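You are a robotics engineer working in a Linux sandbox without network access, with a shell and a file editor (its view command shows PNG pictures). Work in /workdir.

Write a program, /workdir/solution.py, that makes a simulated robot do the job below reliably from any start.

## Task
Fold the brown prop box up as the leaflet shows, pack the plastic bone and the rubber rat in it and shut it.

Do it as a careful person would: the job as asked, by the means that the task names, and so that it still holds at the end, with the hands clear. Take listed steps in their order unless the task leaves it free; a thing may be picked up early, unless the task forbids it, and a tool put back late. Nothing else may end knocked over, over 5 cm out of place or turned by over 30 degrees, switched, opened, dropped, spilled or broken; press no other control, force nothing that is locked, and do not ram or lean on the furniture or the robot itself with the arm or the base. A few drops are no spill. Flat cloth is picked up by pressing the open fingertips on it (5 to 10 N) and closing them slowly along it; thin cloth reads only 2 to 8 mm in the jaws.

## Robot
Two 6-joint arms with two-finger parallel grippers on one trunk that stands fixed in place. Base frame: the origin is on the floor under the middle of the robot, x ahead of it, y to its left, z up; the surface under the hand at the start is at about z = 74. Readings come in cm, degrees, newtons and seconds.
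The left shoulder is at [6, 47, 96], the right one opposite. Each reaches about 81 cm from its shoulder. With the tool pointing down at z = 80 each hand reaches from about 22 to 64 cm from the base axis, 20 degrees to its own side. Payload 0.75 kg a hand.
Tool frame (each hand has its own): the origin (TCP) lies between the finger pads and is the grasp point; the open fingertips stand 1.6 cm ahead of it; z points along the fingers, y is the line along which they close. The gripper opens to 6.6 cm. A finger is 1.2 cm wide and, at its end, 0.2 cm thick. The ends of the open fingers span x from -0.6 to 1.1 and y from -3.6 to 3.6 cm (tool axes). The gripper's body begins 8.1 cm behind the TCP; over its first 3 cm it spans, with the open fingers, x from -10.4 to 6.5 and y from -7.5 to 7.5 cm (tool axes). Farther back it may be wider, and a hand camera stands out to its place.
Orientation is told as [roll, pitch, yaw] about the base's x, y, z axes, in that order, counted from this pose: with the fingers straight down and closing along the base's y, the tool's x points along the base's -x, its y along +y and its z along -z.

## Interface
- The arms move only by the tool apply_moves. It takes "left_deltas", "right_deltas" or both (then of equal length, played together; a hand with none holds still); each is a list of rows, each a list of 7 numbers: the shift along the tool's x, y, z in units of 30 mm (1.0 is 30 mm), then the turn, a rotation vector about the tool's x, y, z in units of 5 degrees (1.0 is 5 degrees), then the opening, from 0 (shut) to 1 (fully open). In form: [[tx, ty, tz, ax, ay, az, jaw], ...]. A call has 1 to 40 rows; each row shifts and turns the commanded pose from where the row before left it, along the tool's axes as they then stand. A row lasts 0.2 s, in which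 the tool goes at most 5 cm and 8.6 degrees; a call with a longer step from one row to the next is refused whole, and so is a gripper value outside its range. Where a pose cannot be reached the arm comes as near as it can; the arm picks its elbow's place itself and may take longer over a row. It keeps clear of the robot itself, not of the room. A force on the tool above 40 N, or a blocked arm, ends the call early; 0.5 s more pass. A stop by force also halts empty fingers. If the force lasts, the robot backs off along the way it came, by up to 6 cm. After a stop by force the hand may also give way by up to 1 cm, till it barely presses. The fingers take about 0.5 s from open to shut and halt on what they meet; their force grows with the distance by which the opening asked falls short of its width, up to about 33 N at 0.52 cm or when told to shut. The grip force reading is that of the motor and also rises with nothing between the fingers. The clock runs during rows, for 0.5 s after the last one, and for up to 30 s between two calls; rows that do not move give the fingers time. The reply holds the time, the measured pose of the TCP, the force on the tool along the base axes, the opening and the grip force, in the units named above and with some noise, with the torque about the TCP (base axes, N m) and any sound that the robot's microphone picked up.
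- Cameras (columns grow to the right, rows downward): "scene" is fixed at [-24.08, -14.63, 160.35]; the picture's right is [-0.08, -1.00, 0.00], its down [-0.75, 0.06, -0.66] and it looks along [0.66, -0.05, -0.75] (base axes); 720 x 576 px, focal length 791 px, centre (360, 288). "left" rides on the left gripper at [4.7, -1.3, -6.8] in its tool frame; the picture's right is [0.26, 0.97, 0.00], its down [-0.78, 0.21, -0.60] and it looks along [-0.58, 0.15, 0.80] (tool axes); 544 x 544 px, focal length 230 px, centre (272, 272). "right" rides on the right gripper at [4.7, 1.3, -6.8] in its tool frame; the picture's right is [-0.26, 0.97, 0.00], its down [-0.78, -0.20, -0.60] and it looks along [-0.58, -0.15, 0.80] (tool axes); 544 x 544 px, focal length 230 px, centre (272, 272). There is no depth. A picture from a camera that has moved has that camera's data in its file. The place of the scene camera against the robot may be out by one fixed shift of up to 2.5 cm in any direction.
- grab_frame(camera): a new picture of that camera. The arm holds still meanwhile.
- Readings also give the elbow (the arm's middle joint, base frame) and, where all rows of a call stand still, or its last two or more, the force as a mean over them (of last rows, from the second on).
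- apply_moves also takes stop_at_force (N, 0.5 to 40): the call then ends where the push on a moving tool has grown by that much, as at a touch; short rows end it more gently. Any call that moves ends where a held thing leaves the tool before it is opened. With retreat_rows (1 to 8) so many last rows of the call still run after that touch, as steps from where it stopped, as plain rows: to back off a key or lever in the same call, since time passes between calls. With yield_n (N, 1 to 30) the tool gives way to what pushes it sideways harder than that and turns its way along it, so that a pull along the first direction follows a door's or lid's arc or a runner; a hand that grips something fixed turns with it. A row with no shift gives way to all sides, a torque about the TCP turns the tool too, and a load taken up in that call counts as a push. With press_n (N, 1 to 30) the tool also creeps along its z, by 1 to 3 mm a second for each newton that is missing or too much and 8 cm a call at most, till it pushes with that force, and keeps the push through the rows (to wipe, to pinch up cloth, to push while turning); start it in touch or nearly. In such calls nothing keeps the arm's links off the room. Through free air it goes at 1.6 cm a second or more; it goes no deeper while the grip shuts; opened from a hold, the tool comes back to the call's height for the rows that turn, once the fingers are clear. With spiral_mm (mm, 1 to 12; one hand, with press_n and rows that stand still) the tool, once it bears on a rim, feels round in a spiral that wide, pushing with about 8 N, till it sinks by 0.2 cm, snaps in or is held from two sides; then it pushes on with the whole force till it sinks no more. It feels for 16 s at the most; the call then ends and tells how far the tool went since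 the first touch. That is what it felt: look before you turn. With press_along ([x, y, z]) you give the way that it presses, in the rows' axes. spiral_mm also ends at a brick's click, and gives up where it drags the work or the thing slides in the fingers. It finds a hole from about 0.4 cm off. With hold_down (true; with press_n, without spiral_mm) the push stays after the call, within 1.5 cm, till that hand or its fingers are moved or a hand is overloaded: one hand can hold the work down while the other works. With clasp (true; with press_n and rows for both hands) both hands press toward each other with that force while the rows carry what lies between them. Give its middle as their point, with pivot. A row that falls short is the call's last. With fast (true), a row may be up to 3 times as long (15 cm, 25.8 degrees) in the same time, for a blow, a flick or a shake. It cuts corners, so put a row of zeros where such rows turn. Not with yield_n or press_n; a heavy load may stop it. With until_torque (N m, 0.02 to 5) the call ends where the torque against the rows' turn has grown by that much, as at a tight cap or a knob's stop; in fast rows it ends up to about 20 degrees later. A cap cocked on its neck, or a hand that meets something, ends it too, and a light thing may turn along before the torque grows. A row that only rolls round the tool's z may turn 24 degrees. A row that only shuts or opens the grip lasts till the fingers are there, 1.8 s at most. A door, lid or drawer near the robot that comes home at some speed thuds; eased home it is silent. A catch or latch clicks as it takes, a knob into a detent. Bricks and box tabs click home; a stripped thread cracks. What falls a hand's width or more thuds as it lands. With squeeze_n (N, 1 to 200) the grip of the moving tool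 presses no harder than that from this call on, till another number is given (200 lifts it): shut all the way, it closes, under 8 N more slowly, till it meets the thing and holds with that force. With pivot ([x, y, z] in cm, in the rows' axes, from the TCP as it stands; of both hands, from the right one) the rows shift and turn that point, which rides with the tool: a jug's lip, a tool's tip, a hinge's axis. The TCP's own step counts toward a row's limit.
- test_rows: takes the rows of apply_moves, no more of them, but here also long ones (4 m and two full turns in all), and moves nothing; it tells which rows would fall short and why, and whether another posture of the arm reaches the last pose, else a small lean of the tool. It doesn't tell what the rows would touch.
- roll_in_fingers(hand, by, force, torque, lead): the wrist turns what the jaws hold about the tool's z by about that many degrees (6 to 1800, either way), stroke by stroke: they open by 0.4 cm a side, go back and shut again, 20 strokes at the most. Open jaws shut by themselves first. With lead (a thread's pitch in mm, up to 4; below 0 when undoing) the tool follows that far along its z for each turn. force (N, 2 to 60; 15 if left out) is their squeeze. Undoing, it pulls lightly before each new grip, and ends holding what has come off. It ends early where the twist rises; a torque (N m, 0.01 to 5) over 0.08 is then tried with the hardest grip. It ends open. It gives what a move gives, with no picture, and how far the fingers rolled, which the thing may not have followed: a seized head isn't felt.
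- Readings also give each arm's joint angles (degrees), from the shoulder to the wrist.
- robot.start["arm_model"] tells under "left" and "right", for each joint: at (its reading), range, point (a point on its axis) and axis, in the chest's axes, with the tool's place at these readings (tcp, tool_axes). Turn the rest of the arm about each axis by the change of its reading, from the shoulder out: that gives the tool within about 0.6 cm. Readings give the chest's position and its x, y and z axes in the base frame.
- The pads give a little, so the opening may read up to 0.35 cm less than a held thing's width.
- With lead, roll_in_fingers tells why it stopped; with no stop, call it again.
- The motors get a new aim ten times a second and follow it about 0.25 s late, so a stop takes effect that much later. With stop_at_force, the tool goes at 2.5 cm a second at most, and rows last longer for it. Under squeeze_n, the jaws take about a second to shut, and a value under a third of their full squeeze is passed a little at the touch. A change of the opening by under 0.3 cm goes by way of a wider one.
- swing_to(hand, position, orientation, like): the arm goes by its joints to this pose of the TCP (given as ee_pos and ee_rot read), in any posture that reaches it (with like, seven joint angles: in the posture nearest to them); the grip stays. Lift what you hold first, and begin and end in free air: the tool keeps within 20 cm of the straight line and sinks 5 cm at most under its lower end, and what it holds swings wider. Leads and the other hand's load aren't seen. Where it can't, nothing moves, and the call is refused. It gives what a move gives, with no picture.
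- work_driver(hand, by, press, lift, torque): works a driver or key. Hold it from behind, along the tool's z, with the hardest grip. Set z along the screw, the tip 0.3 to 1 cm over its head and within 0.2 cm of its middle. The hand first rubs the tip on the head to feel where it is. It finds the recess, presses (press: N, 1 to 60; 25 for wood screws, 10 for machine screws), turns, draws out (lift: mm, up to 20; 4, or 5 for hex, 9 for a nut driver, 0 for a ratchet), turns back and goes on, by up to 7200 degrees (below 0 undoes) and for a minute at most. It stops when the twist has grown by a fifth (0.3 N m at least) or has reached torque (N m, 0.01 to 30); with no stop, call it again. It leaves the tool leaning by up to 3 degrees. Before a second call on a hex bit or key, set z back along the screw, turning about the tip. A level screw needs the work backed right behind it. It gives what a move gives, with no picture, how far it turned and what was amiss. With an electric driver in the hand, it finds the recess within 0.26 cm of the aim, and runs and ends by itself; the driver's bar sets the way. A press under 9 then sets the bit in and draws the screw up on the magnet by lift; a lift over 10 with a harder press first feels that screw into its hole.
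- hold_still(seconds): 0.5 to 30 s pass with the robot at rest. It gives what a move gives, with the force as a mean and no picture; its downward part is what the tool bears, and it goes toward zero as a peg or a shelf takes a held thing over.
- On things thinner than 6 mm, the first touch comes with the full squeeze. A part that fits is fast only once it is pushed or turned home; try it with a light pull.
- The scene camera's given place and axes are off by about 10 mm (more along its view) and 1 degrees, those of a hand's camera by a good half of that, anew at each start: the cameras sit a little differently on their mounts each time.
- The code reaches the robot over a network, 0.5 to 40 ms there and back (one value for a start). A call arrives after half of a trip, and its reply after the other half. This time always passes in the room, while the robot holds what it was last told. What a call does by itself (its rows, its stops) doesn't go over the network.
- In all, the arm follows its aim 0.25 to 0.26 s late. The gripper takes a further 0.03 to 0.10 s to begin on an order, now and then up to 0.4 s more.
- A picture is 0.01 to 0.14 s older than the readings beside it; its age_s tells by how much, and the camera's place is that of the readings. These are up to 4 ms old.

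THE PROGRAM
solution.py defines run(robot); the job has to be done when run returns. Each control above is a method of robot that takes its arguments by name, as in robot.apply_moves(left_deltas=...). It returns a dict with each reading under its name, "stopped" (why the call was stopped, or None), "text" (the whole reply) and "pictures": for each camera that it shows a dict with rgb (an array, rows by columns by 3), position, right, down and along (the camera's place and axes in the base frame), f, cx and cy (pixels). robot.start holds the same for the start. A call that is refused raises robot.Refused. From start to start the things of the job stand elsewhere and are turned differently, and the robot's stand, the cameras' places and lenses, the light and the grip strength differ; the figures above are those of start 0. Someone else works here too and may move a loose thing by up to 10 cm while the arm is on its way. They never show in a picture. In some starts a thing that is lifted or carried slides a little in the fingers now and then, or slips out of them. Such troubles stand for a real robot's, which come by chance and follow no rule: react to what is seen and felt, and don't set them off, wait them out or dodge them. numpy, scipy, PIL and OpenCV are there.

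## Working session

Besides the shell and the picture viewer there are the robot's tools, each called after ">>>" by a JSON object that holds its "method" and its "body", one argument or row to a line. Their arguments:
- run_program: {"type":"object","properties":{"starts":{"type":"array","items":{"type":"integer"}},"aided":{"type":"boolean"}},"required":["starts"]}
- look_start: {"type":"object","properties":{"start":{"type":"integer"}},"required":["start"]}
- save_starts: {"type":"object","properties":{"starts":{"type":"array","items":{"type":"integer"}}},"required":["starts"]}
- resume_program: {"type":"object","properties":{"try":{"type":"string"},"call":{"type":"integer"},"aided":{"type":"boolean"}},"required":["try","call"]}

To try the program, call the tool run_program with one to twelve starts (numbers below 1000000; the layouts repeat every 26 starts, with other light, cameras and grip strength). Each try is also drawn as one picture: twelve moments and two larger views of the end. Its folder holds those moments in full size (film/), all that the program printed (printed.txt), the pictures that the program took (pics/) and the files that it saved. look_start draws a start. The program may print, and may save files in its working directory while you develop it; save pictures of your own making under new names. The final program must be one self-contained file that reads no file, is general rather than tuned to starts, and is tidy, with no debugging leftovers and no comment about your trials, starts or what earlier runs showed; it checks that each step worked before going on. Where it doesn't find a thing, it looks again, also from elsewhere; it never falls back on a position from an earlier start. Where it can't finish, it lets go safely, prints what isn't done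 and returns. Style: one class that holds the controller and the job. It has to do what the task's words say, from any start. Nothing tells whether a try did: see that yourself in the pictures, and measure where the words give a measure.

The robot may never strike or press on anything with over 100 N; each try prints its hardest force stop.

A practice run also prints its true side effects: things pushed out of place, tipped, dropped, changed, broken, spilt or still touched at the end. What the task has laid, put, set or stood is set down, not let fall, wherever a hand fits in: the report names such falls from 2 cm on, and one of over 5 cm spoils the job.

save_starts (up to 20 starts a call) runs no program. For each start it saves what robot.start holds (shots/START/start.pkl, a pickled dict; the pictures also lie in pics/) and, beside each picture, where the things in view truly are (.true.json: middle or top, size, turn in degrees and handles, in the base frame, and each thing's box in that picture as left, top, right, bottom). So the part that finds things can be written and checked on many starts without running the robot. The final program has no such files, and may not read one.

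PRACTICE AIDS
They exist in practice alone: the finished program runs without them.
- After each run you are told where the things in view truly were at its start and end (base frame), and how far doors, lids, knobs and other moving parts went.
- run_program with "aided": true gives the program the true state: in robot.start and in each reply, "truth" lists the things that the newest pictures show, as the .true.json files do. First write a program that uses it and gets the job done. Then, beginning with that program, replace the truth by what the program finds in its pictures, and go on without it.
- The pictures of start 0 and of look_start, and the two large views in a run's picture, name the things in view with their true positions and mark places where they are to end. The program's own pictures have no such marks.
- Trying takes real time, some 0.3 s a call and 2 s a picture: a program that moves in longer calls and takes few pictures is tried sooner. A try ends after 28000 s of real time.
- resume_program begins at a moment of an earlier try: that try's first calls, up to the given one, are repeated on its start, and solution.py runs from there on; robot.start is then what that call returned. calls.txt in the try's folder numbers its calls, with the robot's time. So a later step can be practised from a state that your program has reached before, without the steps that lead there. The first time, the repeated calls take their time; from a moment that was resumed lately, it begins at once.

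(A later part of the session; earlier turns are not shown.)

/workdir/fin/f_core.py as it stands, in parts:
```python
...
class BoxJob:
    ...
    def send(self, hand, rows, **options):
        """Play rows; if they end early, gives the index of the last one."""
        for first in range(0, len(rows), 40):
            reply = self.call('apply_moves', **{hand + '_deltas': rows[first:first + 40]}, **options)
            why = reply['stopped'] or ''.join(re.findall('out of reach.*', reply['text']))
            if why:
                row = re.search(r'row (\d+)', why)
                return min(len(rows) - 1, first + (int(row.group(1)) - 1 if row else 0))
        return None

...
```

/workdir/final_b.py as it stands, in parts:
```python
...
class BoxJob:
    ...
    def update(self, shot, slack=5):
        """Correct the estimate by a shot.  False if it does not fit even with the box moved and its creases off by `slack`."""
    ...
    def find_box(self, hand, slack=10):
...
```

```bash
cd /workdir; python3 - <<'EOF'
import cv2,numpy as np
def sheet(run,names,out):
    ims=[]
    for n in names:
        im=cv2.resize(cv2.imread(f'runs/{run}/pics/{n}.png'),(380,380)); cv2.putText(im,n,(5,20),0,.6,(255,0,0),2); ims.append(im)
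    return np.hstack(ims)
a=sheet('083_start130',['625_right','628_right','633_right','645_right'],0); b=sheet('083_start130',['616_right','618_right','648_right','659_right'],0)
c=sheet('083_start128',['186_right','198_right','200_right','202_right'],0)
cv2.imwrite('v/a.png',np.vstack([b,a,c]))
EOF
grep -n grab runs/083_start130/calls.txt | awk '{print $1,$2}' | tail -46 | head -18 | tr '\n' ';'; ls runs/083_start130/pics | grep png | tail -48 | head -18 | tr '\n' ' '; echo; sed -n '150,185p' runs/083_start128/calls.txt | tr '\n' ';' | sed 's/apply_moves/m/g'; grep -n "def travel" -A32 fin/f_core.py
```

```text
530:530 1282.3;537:537 1295.5;539:539 1300.0;548:548 1324.8;550:550 1328.5;559:559 1343.2;561:561 1349.2;568:568 1364.2;571:571 1373.6;576:576 1385.6;587:587 1410.2;590:590 1423.0;597:597 1435.8;601:601 1441.9;603:603 1446.1;611:611 1467.6;615:615 1474.4;617:617 1479.7;582_right.png 584_right.png 586_right.png 593_right.png 595_right.png 604_right.png 607_right.png 616_right.png 618_right.png 625_right.png 628_right.png 633_right.png 645_right.png 648_right.png 655_right.png 659_right.png 661_right.png 669_right.png 
150 348.4 s grab_frame;151 351.4 s m;152 351.5 s grab_frame;153 352.9 s m;154 354.1 s m;155 355.6 s m;156 368.9 s m;157 370.5 s m;158 373.8 s m;159 375.1 s m;160 388.5 s m;161 389.4 s m;162 389.4 s grab_frame;163 393.5 s m;164 393.5 s grab_frame;165 400.4 s m;166 400.4 s grab_frame;167 406.5 s m;168 406.5 s grab_frame;169 411.7 s m;170 411.7 s grab_frame;171 416.8 s m;172 416.8 s grab_frame;173 421.9 s m;174 421.9 s grab_frame;175 427.2 s m;176 427.2 s grab_frame;177 432.6 s m;178 432.6 s grab_frame;179 433.5 s grab_frame;180 437.2 s m;181 442.1 s m;182 442.1 s grab_frame;183 447.2 s m;184 447.2 s grab_frame;185 452.3 s m;256:    def travel(self, hand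, way, **options):
257-        goal = self.solve(hand, way)
258-        if goal is None:
259-            raise Stuck(f'the {hand} hand cannot reach its work')
260-        self.arms[hand].tip = way.tip
261-        return self.swing(hand, goal, way.jaw, **options)
262-
263-    def park(self, hand):
264-        goal = joints_for(hand, *PARKED[hand])
265-        if abs(goal - self.arms[hand].q).max() > 3:
266-            self.swing(hand, goal, OPEN)
267-
268-    def draw_back(self, hand):
269-        """From the start pose: straight back towards the trunk before anything else."""
270-        tcp, tool = forward(hand, self.arms[hand].q)[:2]
271-        back = vec(min(tcp[0], PARKED[hand][0][0] + 4), tcp[1], max(tcp[2], 101))
272-        for position, axes in ((back, tool), (back, PARKED[hand][1])):
273-            self.move(hand, self.in_box(Way(position, axes, tip=(0, 0, 0))), step=3.5, smooth=True)
274-        self.park(hand)
275-
276-    # ------------------------------------------------------------ keeping track of the box
277-
278-    def frame(self):
279-        return box_frame(self.state[STATE['box']])
280-
281-    def angle(self, name):
282-        return self.state[STATE['folds']][INDEX[name]]
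283-
284-    def spread(self, part):
285-        return np.sqrt(np.diag(self.doubt)[STATE[part]])
286-
287-    def disturbed(self, shift=1.2, spin=3.):
288-        """The box has been touched: it may have slid, and its creases may have crept."""
```

View /workdir/v/a.png

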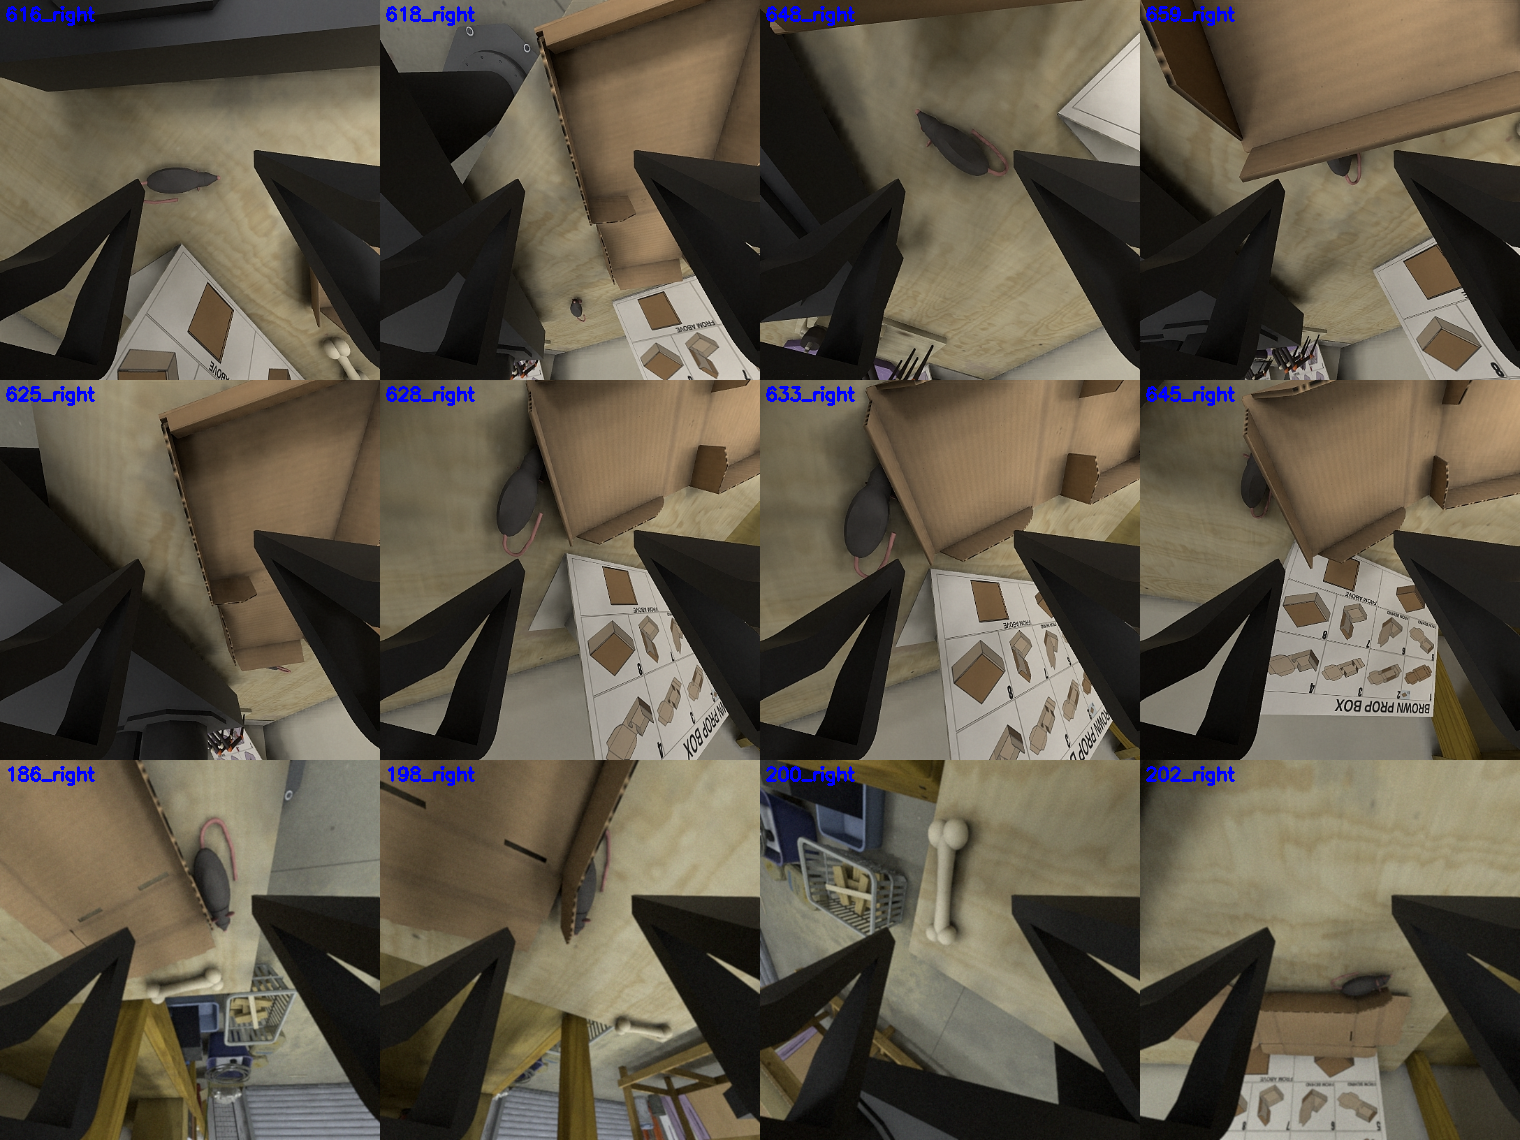

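```bash
cd /workdir; for f in runs/08[012]_start*/log.txt; do awk '/== 14 /{f=1} /== 16 /{f=0} f' $f | grep -B1 "sight" | grep " look " | awk -v f=$f '{print $3,$4}'; done | sort | uniq -c; for f in runs/08[012]_start*/log.txt; do awk '/== 14 /{f=1} /== 16 /{f=0} f' $f | grep -B1 "sight" | grep " look . BAD" | cut -c1-70 | sed "s|^|$f |"; done | head; cmp solution.py final_b.py && echo same; ls runs/083_start130/pics/659*; cat runs/083_start130/pics/659_right.json | head -c 500
```

```text
     30 l ok
     10 r ok
same
runs/083_start130/pics/659_right.json
runs/083_start130/pics/659_right.png
{"position": [39.85, -10.41, 92.5], "right": [0.9544, -0.2967, 0.0306], "down": [-0.25, -0.7397, 0.6248], "along": [-0.1628, -0.604, -0.7801], "f": 230.1, "cx": 272.0, "cy": 272.0, "age_s": 0.028}
```

```bash
cd /workdir && cmp solution.py final_b.py && echo same_as_tested && python3 -c "import solution; print('import ok')" && grep -n -B12 -A8 "if floor:" fin/i_pack.py; cat f.sh; grep -n -A25 "def find_box" solution.py; grep -n -A22 "def update" solution.py
```

```text
same_as_tested
import ok
118-                place = place.shifted(3 * self.frame()[1][0])
119-                self.move(hand, place.raised(5, jaw=0), replace(place, jaw=0))
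120-        if not self.holds(hand):
121-            here = self.here(hand)
122-            self.move(hand, replace(here, jaw=wide, rows=3), here.raised(max(1, 10 - here.p[2]), jaw=wide))
123-            self.items[name] = self.from_box(vec(*here.p[:2], 0))
124-            self.find_thing(name)
125-            return True
126-        self.items[name] = self.from_box(vec(*place.p[:2], spot[2] - self.state[STATE['box']][2]))
127-        self.move(hand, replace(place, jaw=0, rows=2), replace(place, jaw=wide, rows=4), place.raised(7, jaw=wide), place.raised(10, jaw=OPEN))
128-        self.disturbed(.3, 1)
129-        shot = self.inspect(hand, place)
130:        if floor:
131-            self.update(shot)
132-        self.sight(name, shot, self.items[name][:2], 6)
133-        return True
134-
135-    def swept(self, route):
136-        """For each step of a route, the zones that it and the way there need, each with a pose of the box."""
137-        last = self.state[STATE['box']]
138-        for name, pose in route.items():
#!/bin/sh
cat fin/[a-y]_*.py > solution.py; printf '\n\ndef run(robot):\n    BoxJob(robot).run()\n' >> solution.py; python3 -c "import solution"
1533:    def find_box(self, hand, slack=10):
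1534-        for height in (15, 21, 26):
1535-            postures = [q for _, q in self.overviews(hand, (0, -2), (height,))]
1536-            for sign in (1, -1) if postures else ():
1537-                self.swing(hand, min(postures, key=lambda q: abs(q[5] + 60 * sign) + abs(q[3]) + abs(q[4] - 80)), OPEN)
1538-                if self.look(hand, slack=slack):
1539-                    return
1540-                slack = 22
1541-        if not self.look('scene', slack=slack):
1542-            raise Stuck('the box cannot be made out')
1543-
1544-    def survey(self):
1545-        """Find the box, the two things and the free part of the table."""
1546-        for hand in ('right', 'left'):
1547-            self.draw_back(hand)
1548-        shots = [self.shoot('scene')]
1549-        found = self.update(shots[0])
1550-        for x, y, tilt, flip in ((37, -42, -25, 1), (39, -25, 0, 1), (40, -12, 20, 1), (40, -4, 42, 1), (37, -8, 32, -1)):
1551-            self.swing('right', joints_for('right', vec(x, y, 104), aim(lean(90, tilt), vec(-flip, 0, 0))), OPEN)
1552-            shots.append(self.shoot('right'))
1553-            found |= self.update(shots[-1])
1554-        if not found:
1555-            self.find_box('right')
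1556-        views = [self.view(shot) for shot in shots if shot[0] in self.colours]
1557-        sightings = {name: max((find_item(v, name, vec(48, 2), 30) for v in views), key=lambda x: x[0]) for name in (RAT, BONE)}
1558-        self.items = {name: pose for name, (score, pose) in sightings.items() if score > ITEM_SEEN}
1430:    def update(self, shot, slack=5):
1431-        """Correct the estimate by a shot.  False if it does not fit even with the box moved and its creases off by `slack`."""
1432-        known, view = shot[0] in self.colours, self.view(shot)
1433-        if view is None:
1434-            return False
1435-        fit = self.interpret(shot, view, self.doubt)
1436-        if fit[0] < .82:
1437-            worked = MOVED_BY @ (self.state[STATE['folds']] > 15)
1438-            moved = self.interpret(shot, view, self.doubt + np.diag(np.r_[np.zeros(66), 5, 5, 10, slack * worked] ** 2))
1439-            if moved[0] > max(fit[0] + .1, .78) and moved[1] > fit[1]:
1440-                fit = self.interpret(shot, view, self.doubt, guess=moved[4])
1441-                fit = moved if fit[0] < moved[0] - .05 else fit
1442-        share, hits, state, doubt, _ = fit
1443-        if hits < 35 or share < .7:
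1444-            if not known:
1445-                del self.colours[shot[0]]
1446-            return False
1447-        self.state, self.doubt, self.fresh = state, doubt, shot[0]
1448-        return True
1449-
1450-    def agreement(self, shot):
1451-        """How well the estimate explains a shot."""
1452-        (axes, eye, _), (origin, frame) = self.camera(*shot), self.frame()
```

```bash
cd /workdir && sed -n 85,133p fin/i_pack.py && grep -n -A24 "def sight" solution.py && grep -n -A32 "def pack" solution.py && grep -n -A45 "    def run" solution.py
```

```text
    def holds(self, hand):
        return .7 < self.width(hand) < 5

    def carry(self, name, destinations, floor=0.):
        """Take a thing to the best of the spots that `destinations` gives, and note where it ends up.  False if none can be reached."""
        for _ in range(4):
            margin, hand, spot, ways = self.plan_carry(name, *destinations())
            if margin < -4:
                return False
            if hand not in self.studied:
                self.study(hand, 7)
                continue
            self.park(HANDS[hand == 'left'])
            before = self.items[name]
            if not self.sight(name, self.inspect(hand, ways[0]), before[:2], 14):
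                self.find_thing(name)
            if np.linalg.norm((self.items[name] - before)[:2]) < 3:
                break
        margin, hand, spot, ways = self.plan_carry(name, *destinations(), hands=[hand])
        if margin < -4:
            return False
        place = ways[-1].raised(floor - 7.4)
        self.park(HANDS[hand == 'left'])
        self.pick_up(hand, ways[0].raised(-7.5))
        wide = min(self.width(hand) + 1.8, 5.4)
        for leg in (ways[:1], ways[1:], [place.raised(2), place]):
            if self.holds(hand):
                if floor and leg[-1] is place:
                    self.look(hand, slack=0)
                self.move(hand, *(replace(way, jaw=0) for way in leg), step=3)
        for _ in range(3):      # where the trunk keeps the hand from coming down, set the thing down farther out
            if self.holds(hand) and not floor and self.here(hand, measured=True).p[2] > place.p[2] + 1.5:
                place = place.shifted(3 * self.frame()[1][0])
                self.move(hand, place.raised(5, jaw=0), replace(place, jaw=0))
        if not self.holds(hand):
            here = self.here(hand)
            self.move(hand, replace(here, jaw=wide, rows=3), here.raised(max(1, 10 - here.p[2]), jaw=wide))
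            self.items[name] = self.from_box(vec(*here.p[:2], 0))
            self.find_thing(name)
            return True
        self.items[name] = self.from_box(vec(*place.p[:2], spot[2] - self.state[STATE['box']][2]))
        self.move(hand, replace(place, jaw=0, rows=2), replace(place, jaw=wide, rows=4), place.raised(7, jaw=wide), place.raised(10, jaw=OPEN))
        self.disturbed(.3, 1)
        shot = self.inspect(hand, place)
        if floor:
            self.update(shot)
        self.sight(name, shot, self.items[name][:2], 6)
        return True
2081:    def sight(self, name, shot, middle, half, in_shadow=False):
2082-        """Look for a loose thing in a shot and note where it is; in deep shadow it counts only where it is expected."""
2083-        view = self.view(shot)
2084-        for darkness, trusted in ((.75, True), (2, in_shadow)) if view else ():
2085-            score, pose = find_item(view, name, middle, half, darkness)
2086-            still_there = score > ITEM_STILL_THERE and name in self.items and np.linalg.norm((pose - self.items[name])[:2]) < 2
2087-            if still_there or trusted and score > ITEM_SEEN:
2088-                self.items[name] = pose
2089-                return True
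2090-        return False
2091-
2092-    def find_thing(self, name):
2093-        """Search for a loose thing: where it last was, then all over the table, with either hand's camera."""
2094-        places = [pose[:2] for pose in [self.items.pop(name, None)] if pose is not None] + [vec(38, 12), vec(56, 14), vec(46, -12), vec(26, 4)]
2095-        for height in (14, 22):
2096-            shots = []
2097-            for place, hand in product(places, HANDS):
2098-                origin, frame = self.frame()
2099-                postures = [q for _, q in self.overviews(hand, (place - origin[:2]) @ frame[:2, :2], (height,))]
2100-                if postures:
2101-                    self.park(HANDS[hand == 'left'])
2102-                    self.swing(hand, min(postures, key=lambda q: abs(q[3:] - [0, 80, 90 * (height > 14)]).sum()), OPEN)
2103-                    shots.append(self.shoot(hand))
2104-                    if self.sight(name, shots[-1], place, 22):
2105-                        return
2253:    def pack(self, name):
2254-        if name not in self.items:
2255-            self.find_thing(name)
2256-        for attempt in range(6):
2257-            margin = self.plan_carry(name, *self.slots())[0]
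2258-            if margin < -4 and attempt == 1:
2259-                self.drag(self.route('back wall')['back wall'])
2260-            elif margin < .3 and attempt in (0, 2):
2261-                self.carry(name, partial(self.resting_places, name, self.route('lid')))
2262-                continue
2263-            self.carry(name, self.slots, floor=.3)
2264-            origin, frame = self.frame()
2265-            pose = vec(*((self.items[name][:2] - origin[:2]) @ frame[:2, :2]), self.items[name][2] - self.state[STATE['box']][2])
2266-            if tray_margin(pose) > -.8:
2267-                self.packed[name] = pose
2268-                del self.items[name]
2269-                return
2270-        raise Stuck(f'the {name} cannot be put in the box')
2271-
2272-    # ------------------------------------------------------------ the job
2273-
2274-    def stages(self):
2275-        """Each stage's title, whether its result is in place, and its work."""
2276-        yield 'finding the things', self.table is not None, self.survey
2277-        yield 'measuring the right hand', 'right' in self.studied, partial(self.study, 'right', 7)
2278-        for name in ('right side', 'left side'):
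2279-            yield f'raising the {name}', self.locked or self.angle(name) > 70, partial(self.crease, name, 81, 76, WALL_BENDING)
2280-        for name in ('left front ear', 'right front ear', 'left back ear', 'right back ear'):
2281-            yield f'turning the {name} in', self.locked or self.angle(name) > 64, partial(self.turn_ear, name)
2282-        yield 'creasing the top of the front wall', self.locked or self.inner_slope() > 38, self.bend_wall_top
2283-        yield 'locking the front wall', self.locked, self.roll_front_wall
2284-        for name in ('left lid wing', 'right lid wing'):
2285-            yield f'raising the {name}', self.packed or self.angle(name) > 80, partial(self.crease, name, 90, 84, WING_BENDING)
2292:    def run(self):
2293-        """Go through the stages; after a setback, look at the box afresh and take up whatever is not in place."""
2294-        setbacks, title = Counter(), None
2295-        while max(setbacks.values(), default=0) < 3 and self.reply['clock'] < PATIENCE:
2296-            try:
2297-                if setbacks and self.table is not None:
2298-                    self.disturbed(1.5, 4)
2299-                    self.find_box('right')
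2300-                for title, done, work in self.stages():
2301-                    if not done:
2302-                        print(f'{self.reply["clock"]:.0f} s: {title}')
2303-                        work()
2304-                self.let_go()
2305-                return
2306-            except (Stuck, self.robot.Refused, ValueError, LookupError) as trouble:
2307-                setbacks[title] += 1
2308-                print(f'Setback in {title}: {trouble}')
2309-                self.let_go()
2310-        print('Not done:', '; '.join(title for title, done, _ in self.stages() if not done))
2311-
2312-    def let_go(self):
2313-        """Stop pressing, set down whatever is held, and take both hands clear."""
2314-        for hand in HANDS:
2315-            way = self.here(hand, measured=True)
2316-            with suppress(Stuck, self.robot.Refused):
2317-                if way.p[2] < 12:
2318-                    wide = min(OPEN, self.width(hand) + 1.5)
2319-                    self.move(hand, way.raised(0, rows=3), way.raised(.3, jaw=wide, rows=3), way.raised(12 - way.p[2], jaw=wide), learn=False)
2320-        for hand in HANDS:
2321-            with suppress(self.robot.Refused):
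2322-                self.park(hand)
2323-
2324-
2325-def run(robot):
2326-    BoxJob(robot).run()
```

```bash
cd /workdir && python3 - <<'EOF'
p='fin/i_pack.py'
s=open(p).read()
old="        if floor:\n            self.update(shot)\n"
new="        if floor and not self.update(shot):\n            self.find_box(hand)\n"
assert s.count(old)==1
open(p,'w').write(s.replace(old,new))
EOF
./f.sh && diff final_b.py solution.py; python3 -c "import solution; print('import ok', callable(solution.run))"; grep -nE "open\(|pickle|np\.load|imread|imwrite|\.save\(|truth" solution.py; tail -4 solution.py
```

```text
2207,2208c2207,2208
<         if floor:
<             self.update(shot)
---
>         if floor and not self.update(shot):
>             self.find_box(hand)
import ok True


def run(robot):
    BoxJob(robot).run()
```

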